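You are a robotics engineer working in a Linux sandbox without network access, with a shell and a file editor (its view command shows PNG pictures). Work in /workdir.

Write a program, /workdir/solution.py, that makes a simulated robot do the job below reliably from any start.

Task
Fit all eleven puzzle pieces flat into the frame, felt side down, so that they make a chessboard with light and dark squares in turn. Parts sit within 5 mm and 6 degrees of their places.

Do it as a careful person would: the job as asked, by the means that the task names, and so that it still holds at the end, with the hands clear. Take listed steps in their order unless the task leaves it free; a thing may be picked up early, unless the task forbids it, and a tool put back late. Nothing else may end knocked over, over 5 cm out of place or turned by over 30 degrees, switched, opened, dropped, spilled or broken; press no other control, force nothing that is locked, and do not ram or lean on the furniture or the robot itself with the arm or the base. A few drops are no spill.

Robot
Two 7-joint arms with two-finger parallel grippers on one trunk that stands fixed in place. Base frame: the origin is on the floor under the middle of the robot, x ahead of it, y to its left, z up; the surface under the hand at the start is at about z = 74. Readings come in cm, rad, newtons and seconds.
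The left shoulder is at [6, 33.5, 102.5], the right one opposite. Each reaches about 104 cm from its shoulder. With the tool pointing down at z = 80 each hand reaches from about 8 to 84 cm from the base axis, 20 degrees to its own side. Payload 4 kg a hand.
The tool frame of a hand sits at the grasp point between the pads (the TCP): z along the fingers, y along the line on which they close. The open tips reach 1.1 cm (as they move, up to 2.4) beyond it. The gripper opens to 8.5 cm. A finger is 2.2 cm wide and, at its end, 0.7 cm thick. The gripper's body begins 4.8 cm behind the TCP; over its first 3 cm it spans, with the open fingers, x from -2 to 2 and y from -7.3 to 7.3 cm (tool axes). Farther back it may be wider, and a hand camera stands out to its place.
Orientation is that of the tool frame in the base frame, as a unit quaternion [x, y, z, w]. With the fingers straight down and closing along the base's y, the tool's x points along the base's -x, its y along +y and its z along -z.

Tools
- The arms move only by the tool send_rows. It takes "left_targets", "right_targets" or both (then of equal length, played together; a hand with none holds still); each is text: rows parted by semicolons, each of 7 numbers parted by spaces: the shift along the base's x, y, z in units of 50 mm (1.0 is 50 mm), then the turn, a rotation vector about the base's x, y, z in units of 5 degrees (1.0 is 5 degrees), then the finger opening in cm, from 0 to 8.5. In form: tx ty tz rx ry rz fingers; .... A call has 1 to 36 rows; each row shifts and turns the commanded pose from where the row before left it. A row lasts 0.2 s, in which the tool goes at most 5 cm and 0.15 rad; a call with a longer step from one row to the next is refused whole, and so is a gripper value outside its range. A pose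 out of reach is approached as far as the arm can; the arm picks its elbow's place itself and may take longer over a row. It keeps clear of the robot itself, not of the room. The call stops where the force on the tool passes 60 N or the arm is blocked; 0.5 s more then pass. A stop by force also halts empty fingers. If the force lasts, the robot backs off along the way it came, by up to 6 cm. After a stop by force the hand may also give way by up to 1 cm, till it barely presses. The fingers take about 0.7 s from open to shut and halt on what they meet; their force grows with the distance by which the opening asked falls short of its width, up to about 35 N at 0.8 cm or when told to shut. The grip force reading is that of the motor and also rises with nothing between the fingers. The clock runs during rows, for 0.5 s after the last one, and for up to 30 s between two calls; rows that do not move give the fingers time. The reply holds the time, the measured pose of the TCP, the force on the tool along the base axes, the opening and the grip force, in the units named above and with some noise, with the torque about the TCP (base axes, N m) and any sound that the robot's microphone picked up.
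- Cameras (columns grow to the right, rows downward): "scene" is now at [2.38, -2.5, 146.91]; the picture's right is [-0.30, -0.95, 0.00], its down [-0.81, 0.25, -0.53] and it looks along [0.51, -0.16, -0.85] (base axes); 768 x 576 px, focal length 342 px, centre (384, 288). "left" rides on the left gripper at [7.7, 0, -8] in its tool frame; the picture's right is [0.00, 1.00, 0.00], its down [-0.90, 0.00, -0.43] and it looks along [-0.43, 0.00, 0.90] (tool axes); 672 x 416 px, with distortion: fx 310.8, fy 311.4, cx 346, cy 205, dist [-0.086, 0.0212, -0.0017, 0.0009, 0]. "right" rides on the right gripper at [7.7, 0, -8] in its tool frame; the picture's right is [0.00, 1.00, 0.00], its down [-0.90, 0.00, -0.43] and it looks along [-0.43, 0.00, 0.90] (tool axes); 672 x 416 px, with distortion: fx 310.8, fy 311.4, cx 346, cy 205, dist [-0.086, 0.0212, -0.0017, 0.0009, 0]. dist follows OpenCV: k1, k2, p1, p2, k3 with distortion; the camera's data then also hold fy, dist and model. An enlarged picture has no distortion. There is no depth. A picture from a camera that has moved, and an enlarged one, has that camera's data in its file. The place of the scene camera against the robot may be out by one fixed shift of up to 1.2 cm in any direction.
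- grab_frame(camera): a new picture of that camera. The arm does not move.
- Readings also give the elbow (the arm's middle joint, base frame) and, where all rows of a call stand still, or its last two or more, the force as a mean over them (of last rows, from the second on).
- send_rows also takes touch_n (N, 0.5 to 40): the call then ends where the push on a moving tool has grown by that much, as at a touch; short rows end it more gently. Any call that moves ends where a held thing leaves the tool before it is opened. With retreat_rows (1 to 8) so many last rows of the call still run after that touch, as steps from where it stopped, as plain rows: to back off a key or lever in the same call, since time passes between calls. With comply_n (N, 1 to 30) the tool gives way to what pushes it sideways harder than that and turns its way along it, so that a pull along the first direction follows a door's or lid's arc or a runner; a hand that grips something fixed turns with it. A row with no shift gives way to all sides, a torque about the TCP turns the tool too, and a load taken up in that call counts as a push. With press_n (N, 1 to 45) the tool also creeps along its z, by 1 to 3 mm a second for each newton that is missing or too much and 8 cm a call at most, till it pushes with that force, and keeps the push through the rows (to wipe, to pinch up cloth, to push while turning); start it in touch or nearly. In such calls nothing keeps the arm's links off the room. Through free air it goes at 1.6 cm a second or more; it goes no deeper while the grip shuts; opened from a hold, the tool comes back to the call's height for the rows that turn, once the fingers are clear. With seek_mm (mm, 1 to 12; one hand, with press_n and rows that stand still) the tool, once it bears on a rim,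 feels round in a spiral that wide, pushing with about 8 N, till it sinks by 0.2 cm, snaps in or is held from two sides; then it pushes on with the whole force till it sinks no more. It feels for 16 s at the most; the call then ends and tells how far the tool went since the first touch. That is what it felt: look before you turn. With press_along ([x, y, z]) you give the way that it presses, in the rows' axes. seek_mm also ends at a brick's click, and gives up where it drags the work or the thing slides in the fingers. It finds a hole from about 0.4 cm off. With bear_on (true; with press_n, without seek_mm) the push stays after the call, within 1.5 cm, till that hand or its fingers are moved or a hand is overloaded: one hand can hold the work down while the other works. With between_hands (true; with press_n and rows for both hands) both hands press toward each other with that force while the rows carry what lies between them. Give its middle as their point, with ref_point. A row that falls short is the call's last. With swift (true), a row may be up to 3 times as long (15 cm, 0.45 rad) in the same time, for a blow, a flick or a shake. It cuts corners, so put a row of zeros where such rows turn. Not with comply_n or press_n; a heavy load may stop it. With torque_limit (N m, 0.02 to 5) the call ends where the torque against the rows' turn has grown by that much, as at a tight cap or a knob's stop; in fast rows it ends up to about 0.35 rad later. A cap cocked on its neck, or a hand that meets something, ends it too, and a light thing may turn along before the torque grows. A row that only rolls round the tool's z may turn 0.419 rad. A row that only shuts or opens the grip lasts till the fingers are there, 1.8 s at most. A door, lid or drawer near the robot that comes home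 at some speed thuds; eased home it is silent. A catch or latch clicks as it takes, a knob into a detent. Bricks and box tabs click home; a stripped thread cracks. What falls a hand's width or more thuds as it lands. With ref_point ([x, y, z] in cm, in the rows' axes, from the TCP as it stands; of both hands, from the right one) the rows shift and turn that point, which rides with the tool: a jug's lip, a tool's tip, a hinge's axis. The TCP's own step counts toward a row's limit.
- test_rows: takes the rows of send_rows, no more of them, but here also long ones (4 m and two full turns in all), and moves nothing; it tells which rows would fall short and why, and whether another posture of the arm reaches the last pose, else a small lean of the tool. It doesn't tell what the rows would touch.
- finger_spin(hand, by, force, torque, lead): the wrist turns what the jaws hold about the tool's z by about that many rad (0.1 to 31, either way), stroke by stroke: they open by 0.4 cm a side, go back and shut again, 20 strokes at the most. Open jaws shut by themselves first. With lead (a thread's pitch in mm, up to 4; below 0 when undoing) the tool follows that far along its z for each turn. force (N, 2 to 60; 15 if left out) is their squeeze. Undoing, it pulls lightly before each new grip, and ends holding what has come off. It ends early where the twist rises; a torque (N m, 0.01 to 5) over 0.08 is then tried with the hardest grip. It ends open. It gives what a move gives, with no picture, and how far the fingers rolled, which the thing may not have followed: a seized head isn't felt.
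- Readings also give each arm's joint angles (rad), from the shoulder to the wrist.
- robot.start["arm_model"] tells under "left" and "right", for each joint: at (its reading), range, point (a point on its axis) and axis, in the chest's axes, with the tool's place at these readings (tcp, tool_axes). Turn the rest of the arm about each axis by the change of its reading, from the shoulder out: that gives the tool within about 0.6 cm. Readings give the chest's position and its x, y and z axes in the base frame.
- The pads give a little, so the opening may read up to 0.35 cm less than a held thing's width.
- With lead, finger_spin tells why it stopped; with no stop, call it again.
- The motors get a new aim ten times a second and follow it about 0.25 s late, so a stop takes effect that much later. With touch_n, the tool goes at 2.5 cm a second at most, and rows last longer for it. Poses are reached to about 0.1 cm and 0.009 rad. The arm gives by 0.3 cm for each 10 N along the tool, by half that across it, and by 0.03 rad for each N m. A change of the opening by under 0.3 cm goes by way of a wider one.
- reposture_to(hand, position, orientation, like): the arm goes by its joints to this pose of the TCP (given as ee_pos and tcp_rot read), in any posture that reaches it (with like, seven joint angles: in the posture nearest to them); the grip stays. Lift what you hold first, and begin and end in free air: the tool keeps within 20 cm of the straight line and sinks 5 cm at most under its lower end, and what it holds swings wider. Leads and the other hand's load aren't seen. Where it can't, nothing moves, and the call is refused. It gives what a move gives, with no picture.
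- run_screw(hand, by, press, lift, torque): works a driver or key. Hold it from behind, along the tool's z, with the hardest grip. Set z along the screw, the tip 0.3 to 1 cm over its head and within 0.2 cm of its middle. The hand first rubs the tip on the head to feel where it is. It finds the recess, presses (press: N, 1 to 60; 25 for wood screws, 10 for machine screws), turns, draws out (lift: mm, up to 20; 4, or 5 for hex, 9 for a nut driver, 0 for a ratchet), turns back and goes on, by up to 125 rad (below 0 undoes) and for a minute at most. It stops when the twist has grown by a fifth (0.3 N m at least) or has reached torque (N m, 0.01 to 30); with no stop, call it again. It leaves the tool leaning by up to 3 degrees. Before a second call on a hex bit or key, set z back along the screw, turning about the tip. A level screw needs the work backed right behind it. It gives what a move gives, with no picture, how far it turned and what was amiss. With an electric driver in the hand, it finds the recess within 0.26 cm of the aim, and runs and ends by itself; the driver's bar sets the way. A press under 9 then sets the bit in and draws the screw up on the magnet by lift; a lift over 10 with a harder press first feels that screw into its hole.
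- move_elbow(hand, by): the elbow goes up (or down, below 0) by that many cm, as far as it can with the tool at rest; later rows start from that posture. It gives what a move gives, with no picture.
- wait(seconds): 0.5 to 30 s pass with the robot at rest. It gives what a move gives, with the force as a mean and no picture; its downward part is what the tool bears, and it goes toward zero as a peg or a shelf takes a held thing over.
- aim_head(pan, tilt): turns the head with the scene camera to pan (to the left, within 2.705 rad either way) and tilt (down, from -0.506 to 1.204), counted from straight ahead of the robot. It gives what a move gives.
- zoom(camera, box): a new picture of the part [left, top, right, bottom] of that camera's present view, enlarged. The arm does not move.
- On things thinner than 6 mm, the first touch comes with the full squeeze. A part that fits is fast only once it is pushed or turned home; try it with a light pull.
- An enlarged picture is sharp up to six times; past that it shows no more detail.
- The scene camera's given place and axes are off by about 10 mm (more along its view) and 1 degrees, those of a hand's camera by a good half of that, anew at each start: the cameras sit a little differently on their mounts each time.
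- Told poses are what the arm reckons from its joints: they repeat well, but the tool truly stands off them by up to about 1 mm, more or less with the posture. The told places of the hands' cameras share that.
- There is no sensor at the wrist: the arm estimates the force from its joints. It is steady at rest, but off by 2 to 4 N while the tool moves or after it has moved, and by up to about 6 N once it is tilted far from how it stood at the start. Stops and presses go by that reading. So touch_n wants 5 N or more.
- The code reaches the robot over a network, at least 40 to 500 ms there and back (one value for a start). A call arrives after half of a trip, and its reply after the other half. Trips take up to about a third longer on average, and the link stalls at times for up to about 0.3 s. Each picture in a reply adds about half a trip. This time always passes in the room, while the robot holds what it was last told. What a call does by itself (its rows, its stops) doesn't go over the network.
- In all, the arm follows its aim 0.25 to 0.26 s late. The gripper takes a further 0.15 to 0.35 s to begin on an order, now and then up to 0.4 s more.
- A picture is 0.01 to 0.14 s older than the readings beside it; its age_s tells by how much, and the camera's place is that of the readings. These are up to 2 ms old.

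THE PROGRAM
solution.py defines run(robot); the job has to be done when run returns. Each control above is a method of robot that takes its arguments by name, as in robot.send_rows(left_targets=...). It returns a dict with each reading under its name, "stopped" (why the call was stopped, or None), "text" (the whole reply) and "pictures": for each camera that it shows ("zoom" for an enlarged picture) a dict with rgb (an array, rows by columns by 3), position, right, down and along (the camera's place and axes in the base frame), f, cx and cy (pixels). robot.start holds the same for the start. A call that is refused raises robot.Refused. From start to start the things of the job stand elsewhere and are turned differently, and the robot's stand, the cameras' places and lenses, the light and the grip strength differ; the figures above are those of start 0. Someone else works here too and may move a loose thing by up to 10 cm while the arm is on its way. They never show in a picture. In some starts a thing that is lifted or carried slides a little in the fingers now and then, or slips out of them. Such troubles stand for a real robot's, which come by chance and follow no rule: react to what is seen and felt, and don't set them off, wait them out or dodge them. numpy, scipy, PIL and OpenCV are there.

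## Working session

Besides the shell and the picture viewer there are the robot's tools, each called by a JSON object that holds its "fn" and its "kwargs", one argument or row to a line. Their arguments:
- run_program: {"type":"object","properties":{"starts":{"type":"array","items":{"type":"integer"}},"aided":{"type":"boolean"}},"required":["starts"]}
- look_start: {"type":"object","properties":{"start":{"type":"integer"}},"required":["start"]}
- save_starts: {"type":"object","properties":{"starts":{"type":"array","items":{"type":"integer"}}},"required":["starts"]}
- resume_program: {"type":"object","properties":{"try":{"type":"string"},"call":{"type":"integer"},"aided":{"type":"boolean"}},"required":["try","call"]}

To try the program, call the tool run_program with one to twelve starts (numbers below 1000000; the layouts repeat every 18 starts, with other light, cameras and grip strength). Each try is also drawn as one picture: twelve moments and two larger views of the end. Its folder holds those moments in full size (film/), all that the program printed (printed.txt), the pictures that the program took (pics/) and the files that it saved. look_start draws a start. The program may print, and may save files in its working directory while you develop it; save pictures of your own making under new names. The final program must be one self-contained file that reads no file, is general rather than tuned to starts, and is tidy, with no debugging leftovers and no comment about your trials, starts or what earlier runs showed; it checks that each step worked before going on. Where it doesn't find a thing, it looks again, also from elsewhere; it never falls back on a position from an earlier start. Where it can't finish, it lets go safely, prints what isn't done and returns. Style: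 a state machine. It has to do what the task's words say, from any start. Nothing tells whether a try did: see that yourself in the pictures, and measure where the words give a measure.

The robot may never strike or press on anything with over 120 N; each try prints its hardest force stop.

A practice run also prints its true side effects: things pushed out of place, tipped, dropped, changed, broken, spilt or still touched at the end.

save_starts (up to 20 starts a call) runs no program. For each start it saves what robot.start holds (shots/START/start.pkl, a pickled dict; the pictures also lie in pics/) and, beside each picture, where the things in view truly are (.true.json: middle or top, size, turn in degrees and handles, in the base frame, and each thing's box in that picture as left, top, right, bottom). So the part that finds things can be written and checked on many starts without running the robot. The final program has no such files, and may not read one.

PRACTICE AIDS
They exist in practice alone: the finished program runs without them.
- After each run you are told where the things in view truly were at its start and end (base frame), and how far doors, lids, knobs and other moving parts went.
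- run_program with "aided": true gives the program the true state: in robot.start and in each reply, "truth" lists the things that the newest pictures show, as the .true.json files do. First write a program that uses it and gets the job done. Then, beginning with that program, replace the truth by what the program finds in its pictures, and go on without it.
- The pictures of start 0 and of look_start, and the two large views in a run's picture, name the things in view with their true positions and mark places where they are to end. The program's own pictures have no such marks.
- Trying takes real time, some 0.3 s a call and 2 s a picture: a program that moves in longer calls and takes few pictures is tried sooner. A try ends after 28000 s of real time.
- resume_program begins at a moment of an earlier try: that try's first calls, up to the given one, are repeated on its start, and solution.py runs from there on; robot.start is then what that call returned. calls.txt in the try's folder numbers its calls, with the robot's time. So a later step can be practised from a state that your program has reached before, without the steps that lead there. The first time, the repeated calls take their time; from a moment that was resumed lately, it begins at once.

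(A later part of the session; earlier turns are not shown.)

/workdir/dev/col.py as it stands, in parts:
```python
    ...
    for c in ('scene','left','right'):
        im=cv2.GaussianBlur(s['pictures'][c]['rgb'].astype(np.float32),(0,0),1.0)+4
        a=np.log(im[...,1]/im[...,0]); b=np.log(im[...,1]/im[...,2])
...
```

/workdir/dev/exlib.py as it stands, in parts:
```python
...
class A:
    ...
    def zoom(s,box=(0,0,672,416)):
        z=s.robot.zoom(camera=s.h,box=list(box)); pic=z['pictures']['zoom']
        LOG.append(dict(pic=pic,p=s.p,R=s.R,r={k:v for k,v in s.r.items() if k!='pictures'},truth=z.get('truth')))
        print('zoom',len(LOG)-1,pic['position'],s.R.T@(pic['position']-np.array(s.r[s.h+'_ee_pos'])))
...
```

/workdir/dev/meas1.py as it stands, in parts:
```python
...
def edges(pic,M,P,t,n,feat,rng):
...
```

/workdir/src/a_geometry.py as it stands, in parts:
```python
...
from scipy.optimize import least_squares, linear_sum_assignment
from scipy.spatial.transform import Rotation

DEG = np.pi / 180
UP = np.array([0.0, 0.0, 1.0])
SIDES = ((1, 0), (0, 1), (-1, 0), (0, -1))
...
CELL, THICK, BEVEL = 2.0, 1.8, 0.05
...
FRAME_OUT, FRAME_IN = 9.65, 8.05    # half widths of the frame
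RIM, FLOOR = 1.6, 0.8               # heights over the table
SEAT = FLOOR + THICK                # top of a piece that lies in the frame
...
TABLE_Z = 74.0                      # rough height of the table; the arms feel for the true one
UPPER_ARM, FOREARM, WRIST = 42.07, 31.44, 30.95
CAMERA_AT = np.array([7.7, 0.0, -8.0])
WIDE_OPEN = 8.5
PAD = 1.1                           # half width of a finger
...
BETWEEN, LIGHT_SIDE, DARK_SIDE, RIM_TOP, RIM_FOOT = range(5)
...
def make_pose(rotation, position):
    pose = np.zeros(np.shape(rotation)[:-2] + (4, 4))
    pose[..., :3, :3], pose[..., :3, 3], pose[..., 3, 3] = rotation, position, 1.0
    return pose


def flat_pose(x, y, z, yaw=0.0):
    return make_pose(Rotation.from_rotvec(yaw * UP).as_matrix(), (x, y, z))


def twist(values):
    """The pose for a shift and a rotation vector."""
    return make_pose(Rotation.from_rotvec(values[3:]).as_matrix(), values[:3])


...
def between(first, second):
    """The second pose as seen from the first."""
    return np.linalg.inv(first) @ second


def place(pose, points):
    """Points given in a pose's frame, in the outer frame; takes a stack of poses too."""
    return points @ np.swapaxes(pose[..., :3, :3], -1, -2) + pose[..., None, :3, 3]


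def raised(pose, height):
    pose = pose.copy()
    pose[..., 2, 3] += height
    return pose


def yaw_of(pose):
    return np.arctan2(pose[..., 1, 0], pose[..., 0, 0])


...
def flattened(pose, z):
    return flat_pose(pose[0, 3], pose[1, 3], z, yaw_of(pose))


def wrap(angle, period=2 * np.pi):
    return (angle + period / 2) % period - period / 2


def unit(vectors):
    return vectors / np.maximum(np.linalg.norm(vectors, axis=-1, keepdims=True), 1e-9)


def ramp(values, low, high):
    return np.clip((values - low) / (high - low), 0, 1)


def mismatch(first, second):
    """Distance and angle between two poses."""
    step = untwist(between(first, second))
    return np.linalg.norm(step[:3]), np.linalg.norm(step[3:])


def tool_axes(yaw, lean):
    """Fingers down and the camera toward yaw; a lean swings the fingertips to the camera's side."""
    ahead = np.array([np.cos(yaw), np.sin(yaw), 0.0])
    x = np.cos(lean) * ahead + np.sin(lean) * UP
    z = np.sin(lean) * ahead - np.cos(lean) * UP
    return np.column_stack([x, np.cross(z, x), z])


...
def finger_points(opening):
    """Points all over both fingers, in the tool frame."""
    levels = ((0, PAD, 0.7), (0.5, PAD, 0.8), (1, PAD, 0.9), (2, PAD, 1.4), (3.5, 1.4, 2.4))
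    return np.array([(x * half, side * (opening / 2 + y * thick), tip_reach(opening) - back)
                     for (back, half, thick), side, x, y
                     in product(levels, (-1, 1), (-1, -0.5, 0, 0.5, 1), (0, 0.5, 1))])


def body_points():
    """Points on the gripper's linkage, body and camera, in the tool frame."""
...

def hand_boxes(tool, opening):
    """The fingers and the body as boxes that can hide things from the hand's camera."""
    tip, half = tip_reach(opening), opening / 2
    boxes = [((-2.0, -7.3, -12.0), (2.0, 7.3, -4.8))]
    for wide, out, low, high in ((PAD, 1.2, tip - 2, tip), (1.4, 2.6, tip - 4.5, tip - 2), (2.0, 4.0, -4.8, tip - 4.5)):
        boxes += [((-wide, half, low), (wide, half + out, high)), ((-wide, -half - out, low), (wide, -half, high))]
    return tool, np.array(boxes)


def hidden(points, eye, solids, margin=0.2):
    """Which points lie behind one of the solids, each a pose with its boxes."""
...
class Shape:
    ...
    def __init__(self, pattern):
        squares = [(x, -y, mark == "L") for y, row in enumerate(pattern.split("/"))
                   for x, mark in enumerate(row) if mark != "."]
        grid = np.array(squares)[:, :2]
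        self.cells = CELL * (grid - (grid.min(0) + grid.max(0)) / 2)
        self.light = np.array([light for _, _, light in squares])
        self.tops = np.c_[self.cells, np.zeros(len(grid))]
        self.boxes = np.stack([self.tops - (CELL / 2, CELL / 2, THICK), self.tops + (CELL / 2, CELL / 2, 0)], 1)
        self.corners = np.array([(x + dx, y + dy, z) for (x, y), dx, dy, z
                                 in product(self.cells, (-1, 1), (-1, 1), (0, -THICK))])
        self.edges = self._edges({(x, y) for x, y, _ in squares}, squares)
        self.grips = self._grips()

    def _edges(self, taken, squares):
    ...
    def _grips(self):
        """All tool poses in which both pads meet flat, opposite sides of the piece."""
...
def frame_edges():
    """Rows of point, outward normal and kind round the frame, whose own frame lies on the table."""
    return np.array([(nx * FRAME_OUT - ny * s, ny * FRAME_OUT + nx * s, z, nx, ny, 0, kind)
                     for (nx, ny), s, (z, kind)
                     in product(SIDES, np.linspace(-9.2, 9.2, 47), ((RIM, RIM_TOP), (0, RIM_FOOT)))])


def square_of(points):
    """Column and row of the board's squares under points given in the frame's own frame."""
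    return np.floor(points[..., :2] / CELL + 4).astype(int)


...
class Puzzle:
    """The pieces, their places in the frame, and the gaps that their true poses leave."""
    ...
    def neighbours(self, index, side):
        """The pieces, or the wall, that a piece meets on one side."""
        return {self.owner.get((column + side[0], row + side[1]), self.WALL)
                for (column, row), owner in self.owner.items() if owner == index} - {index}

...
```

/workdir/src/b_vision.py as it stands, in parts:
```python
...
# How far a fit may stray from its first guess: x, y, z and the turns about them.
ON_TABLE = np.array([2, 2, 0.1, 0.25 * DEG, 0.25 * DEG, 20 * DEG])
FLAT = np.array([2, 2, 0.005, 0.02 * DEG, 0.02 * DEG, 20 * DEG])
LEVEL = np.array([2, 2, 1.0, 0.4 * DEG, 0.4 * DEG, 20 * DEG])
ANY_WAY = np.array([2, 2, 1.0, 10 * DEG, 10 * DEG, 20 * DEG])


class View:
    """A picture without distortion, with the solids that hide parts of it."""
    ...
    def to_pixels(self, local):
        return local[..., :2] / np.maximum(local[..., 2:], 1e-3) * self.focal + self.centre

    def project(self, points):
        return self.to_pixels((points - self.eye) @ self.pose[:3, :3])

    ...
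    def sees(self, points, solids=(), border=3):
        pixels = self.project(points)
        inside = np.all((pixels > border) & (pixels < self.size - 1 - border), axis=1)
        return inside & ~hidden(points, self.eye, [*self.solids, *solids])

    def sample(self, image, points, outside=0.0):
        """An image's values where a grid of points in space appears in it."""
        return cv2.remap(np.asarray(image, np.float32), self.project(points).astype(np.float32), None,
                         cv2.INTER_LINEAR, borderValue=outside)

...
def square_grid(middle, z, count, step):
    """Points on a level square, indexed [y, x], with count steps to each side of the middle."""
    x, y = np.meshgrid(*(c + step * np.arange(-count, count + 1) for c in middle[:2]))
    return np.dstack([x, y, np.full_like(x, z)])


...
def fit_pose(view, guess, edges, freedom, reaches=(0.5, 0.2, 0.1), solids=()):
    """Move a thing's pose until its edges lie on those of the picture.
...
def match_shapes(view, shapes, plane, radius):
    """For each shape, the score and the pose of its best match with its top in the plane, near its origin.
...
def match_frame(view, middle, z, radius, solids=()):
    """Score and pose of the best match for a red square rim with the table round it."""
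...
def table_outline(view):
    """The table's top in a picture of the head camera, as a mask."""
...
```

View /tmp/t8.png

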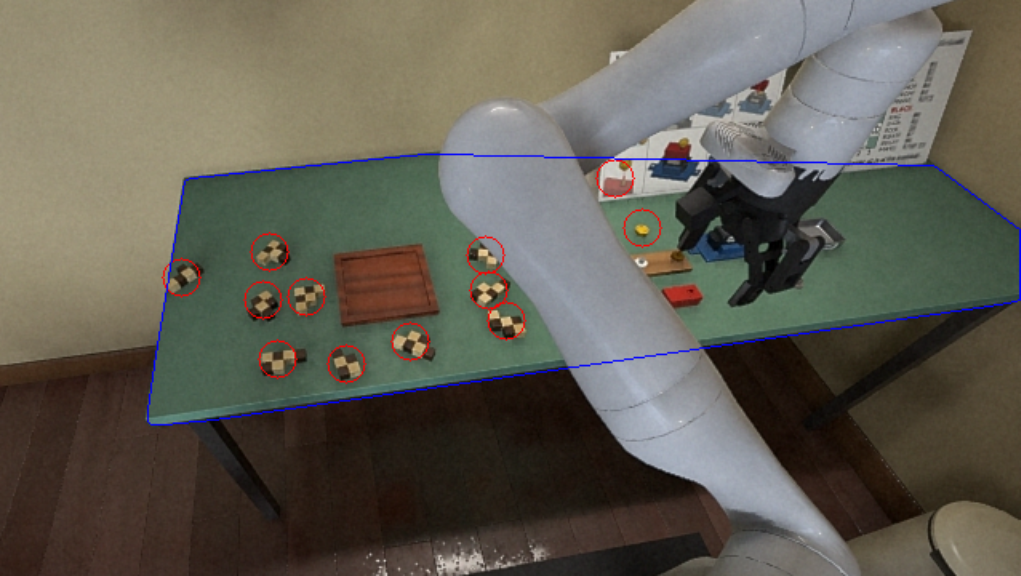

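```bash
cd /workdir && python - <<'E'
p='src/a_geometry.py'; s=open(p).read()
s=s.replace('''from scipy.spatial.transform import Rotation
''','''from scipy.spatial.transform import Rotation, Slerp
''')
s=s.replace('''CAMERA_AT = np.array([7.7, 0.0, -8.0])
''','''CAMERA_AT, CAMERA_ALONG = np.array([7.7, 0.0, -8.0]), np.array([-0.43, 0.0, 0.90])
''')
s=s.replace('''        self.grips = self._grips()
''','''        self.light_edges = self.edges[self.edges[:, 6] != DARK_SIDE]
        self.grips = self._grips()
        self.tools = np.array([grip.tool for grip in self.grips])
''')
s=s.replace('''def square_of(points):''','''def moved_edges(pose, edges):
    return np.c_[place(pose, edges[:, :3]), edges[:, 3:6] @ pose[:3, :3].T, edges[:, 6]]


def square_of(points):''')
s=s.replace('''def hand_boxes(tool, opening):''','''def hand_points(*openings):
    return np.concatenate([body_points(), *map(finger_points, openings)])


def hand_boxes(tool, opening):''')
open(p,'w').write(s)

p='src/b_vision.py'; s=open(p).read()
s=s.replace('''ON_TABLE = np.array([2, 2, 0.1, 0.25 * DEG, 0.25 * DEG, 20 * DEG])
FLAT = np.array([2, 2, 0.005, 0.02 * DEG, 0.02 * DEG, 20 * DEG])
LEVEL = np.array([2, 2, 1.0, 0.4 * DEG, 0.4 * DEG, 20 * DEG])
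ANY_WAY = np.array([2, 2, 1.0, 10 * DEG, 10 * DEG, 20 * DEG])
''','''NEARBY = np.array([0.1, 0.1, 0.005, 0.02 * DEG, 0.02 * DEG, 1.5 * DEG])
FLAT = np.array([2, 2, 0.005, 0.02 * DEG, 0.02 * DEG, 20 * DEG])
ON_TABLE = np.array([1, 1, 0.1, 0.25 * DEG, 0.25 * DEG, 10 * DEG])
LEVEL = np.array([2, 2, 1.0, 0.4 * DEG, 0.4 * DEG, 20 * DEG])
ANY_WAY = np.array([2, 2, 1.0, 10 * DEG, 10 * DEG, 20 * DEG])
''')
s=s.rstrip('\n')+'''


def solve_head_mount(view, anchors):
    """How the head camera sits on its mount, from things that both it and a hand's camera have placed."""
    priors = np.array([1.2] * 3 + [1.0 * DEG] * 3)
    corners = np.array(list(product((-3, 3), (-3, 3), (0,))))
    pixels = view.project(np.concatenate([place(seen, corners) for seen, _ in anchors]))
    points = np.concatenate([place(measured, corners) for _, measured in anchors])

    def residuals(values):
        local = place(np.linalg.inv(view.told @ twist(values * priors)), points)
        return np.r_[values, (view.to_pixels(local) - pixels).ravel()]

    return twist(least_squares(residuals, np.zeros(6), loss="cauchy", f_scale=2).x * priors)


'''
open(p,'w').write(s)
E
cat > src/c_arm.py <<'E'
# ------------------------------------------------------------------------------------- arms

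NO_WAY = 100.0                      # the cost of what cannot be done
ROWS_PER_CALL = 36


def glide(start, goal, turn=0.0, swing=0.0, count=25):
    """Poses from start to goal that go round the vertical by turn.

    With swing 0 the TCP goes straight, with swing 1 the wrist does.
    """
    shares = np.linspace(0, 1, count)[:, None]
    rest = Rotation.from_rotvec(-turn * UP) * Rotation.from_matrix(goal[:3, :3] @ start[:3, :3].T)
    turns = Rotation.from_rotvec(shares * turn * UP) * Rotation.from_rotvec(shares * rest.as_rotvec())
    axes, straight = turns.as_matrix() @ start[:3, :3], start + shares[..., None] * (goal - start)
    return make_pose(axes, straight[:, :3, 3] + swing * WRIST * (axes[:, :, 2] - straight[:, :3, 2]) * (1, 1, 0))


def paced(path, step, turn=0.13):
    """Poses along a path, at most a step and a turn apart, and closer at both ends."""
    rotations, positions = Rotation.from_matrix(path[:, :3, :3]), path[:, :3, 3]
    efforts = np.maximum(np.linalg.norm(np.diff(positions, axis=0), axis=1) / step,
                         (rotations[1:] * rotations[:-1].inv()).magnitude() / turn)
    marks = np.r_[0, np.cumsum(efforts + 1e-6)]
    speeds = np.r_[0.4, np.ones(int(marks[-1] + 0.2)), 0.4]
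    at = np.minimum(np.r_[0, np.cumsum(speeds)] / speeds.sum() * marks[-1], marks[-1])
    return make_pose(Slerp(marks, rotations)(at).as_matrix(),
                     np.column_stack([np.interp(at, marks, values) for values in positions.T]))


def viewpoint(point, distance, yaw, lean):
    """The tool pose in which the hand's camera looks at a point."""
    axes = tool_axes(yaw, lean)
    return make_pose(axes, point - axes @ (CAMERA_AT + distance * CAMERA_ALONG))


class Arm:
    """One arm: what it reaches, how it moves and what its camera sees."""

    def __init__(self, robot, side):
        self.robot, self.side = robot, side
        sign = 1 if side == "left" else -1
        self.shoulder = np.array(robot.start["chest position"]) + (6, 33.5 * sign, 0)
        self.rest = make_pose(tool_axes(26 * DEG * sign, 0), (40, 50 * sign, TABLE_Z + 34))
        self.mount, self.calibrated, self.opening = np.eye(4), False, WIDE_OPEN
        self.read(robot.start)

    def read(self, reply):
        self.tool = make_pose(Rotation.from_quat(reply[f"{self.side}_tcp_rot"]).as_matrix(), reply[f"{self.side}_ee_pos"])
        self.width, self.stopped = reply[f"{self.side}_grip_width"], reply["stopped"]

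    def posture(self, tools):
        """The wrist's distance from the shoulder, its bend and its roll, with the elbow up."""
        way = tools[..., :3, 3] - WRIST * tools[..., :3, 2] - self.shoulder
        distance, ahead = np.linalg.norm(way, axis=-1), unit(way)
        cosine = np.clip((distance ** 2 + FOREARM ** 2 - UPPER_ARM ** 2) / (2 * distance * FOREARM), -1, 1)[..., None]
        forearm = cosine * ahead - np.sqrt(1 - cosine ** 2) * unit(UP - ahead * ahead[..., 2:])
        x, y, z = np.einsum("...i,...ij->j...", forearm, tools[..., :3, :3])
        return distance, np.arccos(np.clip(z, -1, 1)), np.arctan2(y, x)

    def strain(self, tools):
        """How near the arm comes to its limits in each pose; NO_WAY and more beyond them."""
        distance, bend, roll = self.posture(tools)
        nearness = np.array([(distance - 66) / 6, (34 - distance) / 7, (bend - 1.7) / 0.2,
                             (0.75 - bend) / 0.35, (abs(roll) - 2.3) / 0.5])
        return np.sum(1.5 * np.clip(nearness, 0, 2) ** 2 + NO_WAY * (nearness > 1), axis=0)

    def rows(self, path):
        shifts = np.diff(path[:, :3, 3], axis=0) / 5
        turns = Rotation.from_matrix(path[1:, :3, :3] @ np.swapaxes(path[:-1, :3, :3], 1, 2)).as_rotvec() / (5 * DEG)
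        return [" ".join(f"{value:.5f}" for value in (*shift, *turn, self.opening)) for shift, turn in zip(shifts, turns)]

    def reaches(self, path):
        """Whether the robot itself finds a path from the present pose in reach."""
        rows = ";".join(self.rows(np.array([self.tool, *path])))
        return "fall short" not in self.robot.test_rows(**{f"{self.side}_targets": rows})["text"]

    def send(self, rows, **options):
        for first in range(0, len(rows), ROWS_PER_CALL):
            text = ";".join(rows[first:first + ROWS_PER_CALL])
            self.read(self.robot.send_rows(**{f"{self.side}_targets": text}, **options))
            if self.stopped:
                return False
        return True

    def follow(self, path, step=4.0, **options):
        """Go along the poses and come to rest; tells whether the whole way was made."""
        poses = paced(np.array([self.tool, *path]), step)
        done = self.send(self.rows(np.array([*poses, poses[-1]])), **options)
        return done and mismatch(self.tool, poses[-1])[0] < 0.6

    def move(self, goal, step=2.5):
        return self.follow([goal], step)

    def feel(self, goal, force=6.0, step=0.15):
        """Creep toward a pose; tells whether it was reached without a touch."""
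        return self.follow([goal], step, touch_n=force)

    def settle(self, goal):
        """Go to a nearby pose as exactly as the arm can."""
        for _ in range(3):
            distance, angle = mismatch(self.tool, goal)
            if distance + 3 * angle < 0.035:
                break
            if not self.move(goal, 1.0):
                return False
        return True

    def lift(self, height):
        return self.move(raised(self.tool, height), 1.5)

    def set_fingers(self, opening):
        self.opening = float(np.clip(opening, 0, WIDE_OPEN))
        self.send(self.rows(np.array([self.tool] * 2)))

    def holds(self, grip):
        return self.opening < grip.width and abs(self.width + 0.1 - grip.width) < 0.5

    def straighten(self):
        """Go to the resting pose by the joints, with the elbow up."""
        self.read(self.robot.reposture_to(hand=self.side, position=self.rest[:3, 3].tolist(),
                                          orientation=Rotation.from_matrix(self.rest[:3, :3]).as_quat().tolist(),
                                          like=[-0.45, 0.25, 0.0, 1.5, 0.0, 1.4, 0.0]))

    def look(self):
        height, width = self.robot.start["pictures"][self.side]["rgb"].shape[:2]
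        picture = self.robot.zoom(camera=self.side, box=[0, 0, width, height])["pictures"]["zoom"]
        return View(picture, self.mount, [hand_boxes(self.tool, self.width)])


E
cat > src/d_world.py <<'E'
# -------------------------------------------------------------------------------- the table

FRAME_EDGES = frame_edges()
FRAME_BOX = np.array([[(-FRAME_OUT, -FRAME_OUT, 0), (FRAME_OUT, FRAME_OUT, RIM)]])
MAP_STEP, MAP_MIDDLE, MAP_COUNT = 0.25, np.array([55.0, -8.0]), 290
TALL = 60.0


def box_corners(box, margin=0.0):
    return np.array(list(product(*zip(box[0] - margin, box[1] + margin))))


def map_index(points):
    """Column and row of the maps under each point."""
    return np.clip(np.rint((points[..., :2] - MAP_MIDDLE) / MAP_STEP) + MAP_COUNT, 0, 2 * MAP_COUNT).astype(np.int32)


def map_values(image, points):
    index = map_index(points)
    return image[index[..., 1], index[..., 0]]


def widened(image, margin):
    size = 2 * int(round(margin / MAP_STEP)) + 1
    return cv2.dilate(image, cv2.getStructuringElement(cv2.MORPH_ELLIPSE, (size, size)))


class World:
    """What is known of the table: the frame, the pieces and whatever else stands there."""

    def __init__(self):
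        self.puzzle = Puzzle()
        self.shapes = self.puzzle.shapes
        self.table, self.frame = TABLE_Z, None
        self.loose = {}                 # poses in the base frame
        self.seated = {}                # poses in the puzzle frame
        self.clutter = np.zeros((2 * MAP_COUNT + 1,) * 2, np.float32)
        self.table_top = self.clutter > 0

    def poses(self):
        return {**self.loose, **{index: self.frame @ pose for index, pose in self.seated.items()}}

    def solids(self, without=None):
        return [(pose, self.shapes[index].boxes) for index, pose in self.poses().items() if index != without]

    def missing(self):
        return [index for index in range(len(self.shapes)) if index not in self.poses()]

    def over_frame(self, point, margin=0.0):
        return abs(place(np.linalg.inv(self.frame), point[None])[0, :2]).max() < FRAME_OUT + margin

    # Room to move.

    def map_clutter(self, view):
        """Heights of unknown things, from their outlines in a picture of the head camera."""
        grid = square_grid(MAP_MIDDLE, self.table, MAP_COUNT, MAP_STEP)
        known = view.table.astype(np.uint8)
        for pose, boxes in [(self.frame, FRAME_BOX), *self.solids()]:
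            for box in boxes:
                cv2.fillConvexPoly(known, cv2.convexHull(view.project(place(pose, box_corners(box, 0.9))).astype(np.int32)), 1)
        known = cv2.morphologyEx(known, cv2.MORPH_CLOSE, np.ones((5, 5), np.uint8))
        self.table_top = view.sample(table_outline(view), grid) > 0.5
        standing = distance_transform_edt(self.table_top) * MAP_STEP > 1.5
        self.clutter[:] = 0
        heights = (0, 1, 2, 3, 4, 5, 6, 8, 10, 14, 20, TALL)
        for low, high in zip(heights, heights[1:]):
            standing &= view.sample(known, grid + low * UP) < 0.5
            self.clutter[standing] = high
        points = grid[self.table_top][:, :2].astype(np.float32)
        yaw = wrap(cv2.minAreaRect(points)[2] * DEG, 90 * DEG)
        ahead = np.array([np.cos(yaw), np.sin(yaw)])
        self.clutter[grid[..., :2] @ ahead > (points @ ahead).max()] = TALL        # a wall may stand behind the table

    def relief(self, without=None):
        """A map of heights over the table."""
        relief = np.zeros_like(self.clutter)
        for half, height in ((FRAME_OUT, RIM), (FRAME_IN, FLOOR)):
            corners = place(self.frame, half * np.array([(1, 1, 0), (-1, 1, 0), (-1, -1, 0), (1, -1, 0)]))
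            cv2.fillConvexPoly(relief, map_index(corners), height)
        cubes = [place(pose, box_corners(box)) for pose, boxes in self.solids(without) for box in boxes]
        for corners in sorted(cubes, key=lambda corners: corners[:, 2].max()):
            cv2.fillConvexPoly(relief, cv2.convexHull(map_index(corners)), corners[:, 2].max() - self.table)
        return np.maximum(relief, self.clutter)

    def room(self, relief, points):
        """The least height of each set of points over the relief."""
        return np.min(points[..., 2] - self.table - map_values(relief, points), axis=-1)

    def free_spots(self, without):
        """Places on the table with room for a piece and the fingers round it, and how much room."""
        taken = (self.relief(without) > 0) | widened((~self.table_top).astype(np.uint8), 3.0).astype(bool)
        room = distance_transform_edt(~taken)[::12, ::12] * MAP_STEP
        spots = square_grid(MAP_MIDDLE, self.table + THICK, MAP_COUNT, MAP_STEP)[::12, ::12]
        return spots[room > 6], room[room > 6]

    # Measuring.

    def find_frame(self, view, middle, radius, solids=()):
        """Search a view for the frame, and keep the quarter turn that is nearest to the known one."""
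        score, guess = match_frame(view, middle, self.table, radius, solids)
        fit = fit_pose(view, guess, FRAME_EDGES, FLAT, (1.0, 0.5, 0.3), solids)
        if score < 0.3 or fit.support < 0.3:
            return False
        known = 0.0 if self.frame is None else yaw_of(self.frame)
        self.frame = flat_pose(*fit.pose[:2, 3], self.table, known + wrap(yaw_of(fit.pose) - known, 90 * DEG))
        return True

    def see_board(self, view, solids=()):
        """Measure the frame and the pieces in it; gives the frame's pose as this view has it."""
        solids = [*solids, *((pose, self.shapes[index].boxes) for index, pose in self.loose.items())]
        rim = FRAME_EDGES[~hidden(place(self.frame, FRAME_EDGES[:, :3]), view.eye, self.solids())]
        pieces = [moved_edges(pose, self.shapes[index].light_edges) for index, pose in self.seated.items()]
        whole = fit_pose(view, self.frame, np.concatenate([rim, *pieces]), ON_TABLE, (0.7, 0.3, 0.1), solids)
        frame = fit_pose(view, whole.pose, rim, NEARBY, (0.2, 0.1), solids)
        if min(whole.support, frame.support) < 0.5:
            return None
        for index, pose in self.seated.items():
            fit = fit_pose(view, frame.pose @ pose, self.shapes[index].light_edges, NEARBY, solids=solids)
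            if fit.support > 0.6:
                self.seated[index] = flattened(between(frame.pose, fit.pose), SEAT)
        self.frame = flattened(frame.pose, self.table)
        return frame.pose

    def see_piece(self, view, index, guess, freedom, solids=()):
        """The pose of a piece near a guess, or None where the picture does not bear it out."""
        shape = self.shapes[index]
        fit = fit_pose(view, guess, shape.light_edges, freedom, (0.7, 0.4, 0.2, 0.1), solids)
        return fit if fit.support > 0.6 and len(fit.marks.points) >= 18 else None

    def find_on_table(self, view, index, radius, freedom=FLAT):
        """Search a view for a piece that lies flat on the table, near where it was last seen."""
        plane = flat_pose(*self.loose[index][:2, 3], self.table + THICK)
        score, guess = match_shapes(view, [self.shapes[index]], plane, radius)[0]
        fit = fit_pose(view, guess, self.shapes[index].edges, freedom, (0.6, 0.3, 0.1))
        return fit if score > len(self.shapes[index].cells) - 1.5 and fit.support > 0.7 else None


E
cat > src/e_plan.py <<'E'
# ---------------------------------------------------------------------------------- planning

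Move = namedtuple("Move", "index arm number grip spot")     # without a spot, the piece goes into the frame

OPEN_BY, RELEASE_BY = 1.6, 0.8      # how much wider than the piece the fingers stand before and after a grip
HOVER = 4.5                         # over the grip, for the last look
CARRY = SEAT + THICK + 0.9          # top of a carried piece over the table
TIP_ROOM = 0.12                     # between the fingertips and what lies in the frame
NEW_GRIP = 4.0                      # the cost of setting a piece down to grip it anew


def roomy_hand(grip):
    return hand_points(grip.width, grip.width + OPEN_BY)


class Planner:
    """Chooses the next piece, its arm and its grip, and the ways of the hands."""

    def __init__(self, world, arms):
        self.world, self.arms, self.puzzle = world, arms, world.puzzle
        self.failures = Counter()       # by piece, arm and grip
        self.hands = [np.array([place(grip.tool, roomy_hand(grip)) for grip in shape.grips], np.float32)
                      for shape in world.shapes]
        self.rests = [self._rests(index) for index in range(len(world.shapes))]
        self.fitting = [self._fitting(index) for index in range(len(world.shapes))]

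    def _rests(self, index):
        """For each grip, how far short of its seat the piece stays for fingers over each other piece and the rim."""
        shape, count = self.world.shapes[index], len(self.world.shapes)
        owners = np.full((16, 16), count)
        for (column, row), owner in self.puzzle.owner.items():
            owners[column + 4, row + 4] = owner
        tops = np.r_[np.full(count, SEAT), RIM]
        rests = np.zeros((len(shape.grips), count + 1), np.float32)
        for rest, grip in zip(rests, shape.grips):
            points = place(self.puzzle.slots[index] @ grip.tool,
                           np.concatenate([finger_points(grip.width + extra) for extra in (0, RELEASE_BY)]))
            points = (points[points[:, 2] < SEAT + TIP_ROOM, None] + list(product((-0.2, 0.2), (-0.2, 0.2), (0,)))).reshape(-1, 3)
            under = owners[tuple(square_of(points).T + 4)]
            np.maximum.at(rest, under, tops[under] + TIP_ROOM - points[:, 2])
        rests[:, index] = 0
        return rests

    def _fitting(self, index):
        """The cost of fitting a piece in with each grip, for each set of pieces that lie in the frame."""
        drops = self.rests[index][None, :, -1]
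        for rest in self.rests[index].T[:-1]:
            drops = np.concatenate([drops, np.maximum(drops, rest)])
        sets = np.arange(len(drops))
        closed = np.array([(self.puzzle.WALL in near) | (sets & sum(1 << k for k in near if k >= 0) > 0)
                           for near in (self.puzzle.neighbours(index, side) for side in SIDES)], np.float32)
        walls = closed[:2] + closed[2:]
        company = (0.7 * (walls == 2) + 0.5 * (walls == 0)).sum(0)
        open_sides = 4 - closed.sum(0)
        return (company[:, None] + drops * (3 + open_sides[:, None]) + 25 * np.maximum(drops - 1, 0)).astype(np.float32)

    def drop(self, move):
        return self.rests[move.index][move.number, [*self.world.seated, -1]].max()

    def grip_costs(self, index, arm):
        grips = self.world.shapes[index].grips
        return np.array([grip.cost + 3 * self.failures[index, arm.side, tuple(grip.tool[:3, 0].round(1))] for grip in grips])

    def note_failure(self, move):
        self.failures[move.index, move.arm.side, tuple(move.grip.tool[:3, 0].round(1))] += 1

    def pick_costs(self, index):
        """For each arm, the cost of each grip on a piece where it lies."""
        world, pose = self.world, self.world.loose[index]
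        relief, points = world.relief(index), place(pose, self.hands[index])
        crowding = (NO_WAY * (world.room(widened(relief, 0.25), points) < 0.1)
                    + 2.0 * (world.room(widened(relief, 1.25), points) < 0.1))
        tools = pose @ world.shapes[index].tools
        return {arm: crowding + self.grip_costs(index, arm) + np.maximum(arm.strain(tools), arm.strain(raised(tools, HOVER)))
                for arm in self.arms}

    def place_costs(self, index, frame):
        """For each arm, the cost of reaching a piece's place in the frame with each grip."""
        tools = frame @ self.puzzle.slots[index] @ self.world.shapes[index].tools
        return {arm: np.maximum(arm.strain(tools), arm.strain(raised(tools, HOVER))) for arm in self.arms}

    def order(self, costs):
        """For each piece, the least cost of the whole rest of the job if it comes next."""
        least = {index: (self.fitting[index] + np.float32(cost)).min(1).tolist() for index, cost in costs.items()}
        done = sum(1 << index for index in self.world.seated)
        rest = {}

        def total(present, index):
            after = present | 1 << index
            if after not in rest:
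                rest[after] = min((total(after, other) for other in least if not after >> other & 1), default=0.0)
            return least[index][present] + rest[after]

        return {index: total(done, index) for index in least}

    def options(self, frame, picks):
        """The cost of each piece's grips for each arm, taken at once or after a new grip, and the best order."""
        direct, later = {}, {}
        for index, pick in picks.items():
            reach = self.place_costs(index, frame)
            first = NEW_GRIP + min(cost.min() for cost in pick.values())
            direct[index] = np.array([pick[arm] + reach[arm] for arm in self.arms])
            later[index] = np.array([first + self.grip_costs(index, arm) + reach[arm] for arm in self.arms])
        return direct, later, self.order({index: np.minimum(direct[index], later[index]).min(0) for index in picks})

    def choose_turn(self):
        """Turn the board in the frame to the quarter that is easiest to build."""
        picks = {index: self.pick_costs(index) for index in self.world.loose}
        frames = [self.world.frame @ flat_pose(0, 0, 0, k * 90 * DEG) for k in range(4)]
        self.world.frame = min(frames, key=lambda frame: min(self.options(frame, picks)[2].values()))

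    def moves(self, favourite=None):
        """The moves that could come next, the best first."""
        world = self.world
        picks = {index: self.pick_costs(index) for index in world.loose}
        direct, later, totals = self.options(world.frame, picks)
        done = sum(1 << index for index in world.seated)
        for index in sorted(picks, key=lambda index: totals[index] - 1.0 * (index == favourite)):
            at_once, anew = direct[index] + self.fitting[index][done], later[index] + self.fitting[index][done]
            side, number = np.unravel_index(at_once.argmin(), at_once.shape)
            staged = self.stage(index, picks[index], anew) if anew.min() < at_once.min() else None
            if staged:
                yield staged
            if at_once.min() < NO_WAY:
                yield Move(index, self.arms[side], number, world.shapes[index].grips[number], None)

    def stage(self, index, picks, finals):
        """The move to a free spot from which the best final grip can be taken."""
        shape = self.world.shapes[index]
        side, final = np.unravel_index(finals.argmin(), finals.shape)
        spots, room = self.world.free_spots(index)
        if finals.min() >= NO_WAY or not len(spots):
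            return None
        yaws = Rotation.from_rotvec(np.outer(np.arange(0, 360, 20) * DEG, UP)).as_matrix()
        poses = make_pose(np.tile(yaws, (len(spots), 1, 1)), np.repeat(spots, len(yaws), axis=0))
        costs = (2 * self.arms[side].strain(poses @ shape.tools[final]) + np.repeat(2 * (1 - ramp(room, 6, 10)), len(yaws))
                 + 0.03 * np.linalg.norm(poses[:, :3, 3] - self.world.loose[index][:3, 3], axis=1))
        best = NO_WAY, None
        for arm in self.arms:
            for number in np.argsort(picks[arm])[:40:3]:
                totals = picks[arm][number] + costs + arm.strain(poses @ shape.tools[number])
                if totals.min() < best[0]:
                    best = totals.min(), Move(index, arm, number, shape.grips[number], poses[totals.argmin()])
        return best[1]

    def route(self, arm, start, goal, points, without=None):
        """The easiest way for a hand, and the points that ride with it, over everything on the table."""
        relief = widened(self.world.relief(without), 1.5)
        best = NO_WAY, None
        for way_round, swing in product((0, -1, 1), (0, 0.5, 1)):
            turn = wrap(yaw_of(goal) - yaw_of(start)) + 2 * np.pi * way_round
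            path = glide(start, goal, turn, swing)
            lift = max(0.7 - self.world.room(relief, place(path, points)).min(), 0)
            path = raised(path, lift)
            cost = (arm.strain(path[1:]).max() + NO_WAY * (abs(np.diff(arm.posture(path)[2])).max() > 1.5 or lift > 25)
                    + 0.5 * lift + 0.3 * abs(turn) + 0.5 * swing)
            if without is not None:
                cost += 5 * (1 - map_values(self.world.table_top, path[:, :3, 3]).min())
            if cost < best[0]:
                best = cost, path
        return best[1]

    def best_view(self, arms, point, distance, avoid=None):
        """The arm and the tool pose that look most easily down on a point."""
        relief = widened(self.world.relief(), 1.5)
        tools = np.array([viewpoint(point, distance, yaw * DEG, lean * DEG)
                          for yaw, lean in product(range(0, 360, 30), (25, 12, 0, 37))])
        costs = (NO_WAY * (self.world.room(relief, place(tools, hand_points(WIDE_OPEN))) < 1)
                 + 2 * abs(tools[:, 2, 0] - np.sin(25 * DEG)))
        if avoid is not None:
            costs += 4 * (abs(wrap(yaw_of(tools) - yaw_of(avoid))) < 70 * DEG)
        totals = np.array([costs + arm.strain(tools) + 0.2 * abs(wrap(yaw_of(tools) - yaw_of(arm.tool)))
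                           + 0.02 * np.linalg.norm(point - arm.tool[:3, 3]) for arm in arms])
        side, number = np.unravel_index(totals.argmin(), totals.shape)
        return arms[side], tools[number]


E
```

```text
(no output)
```

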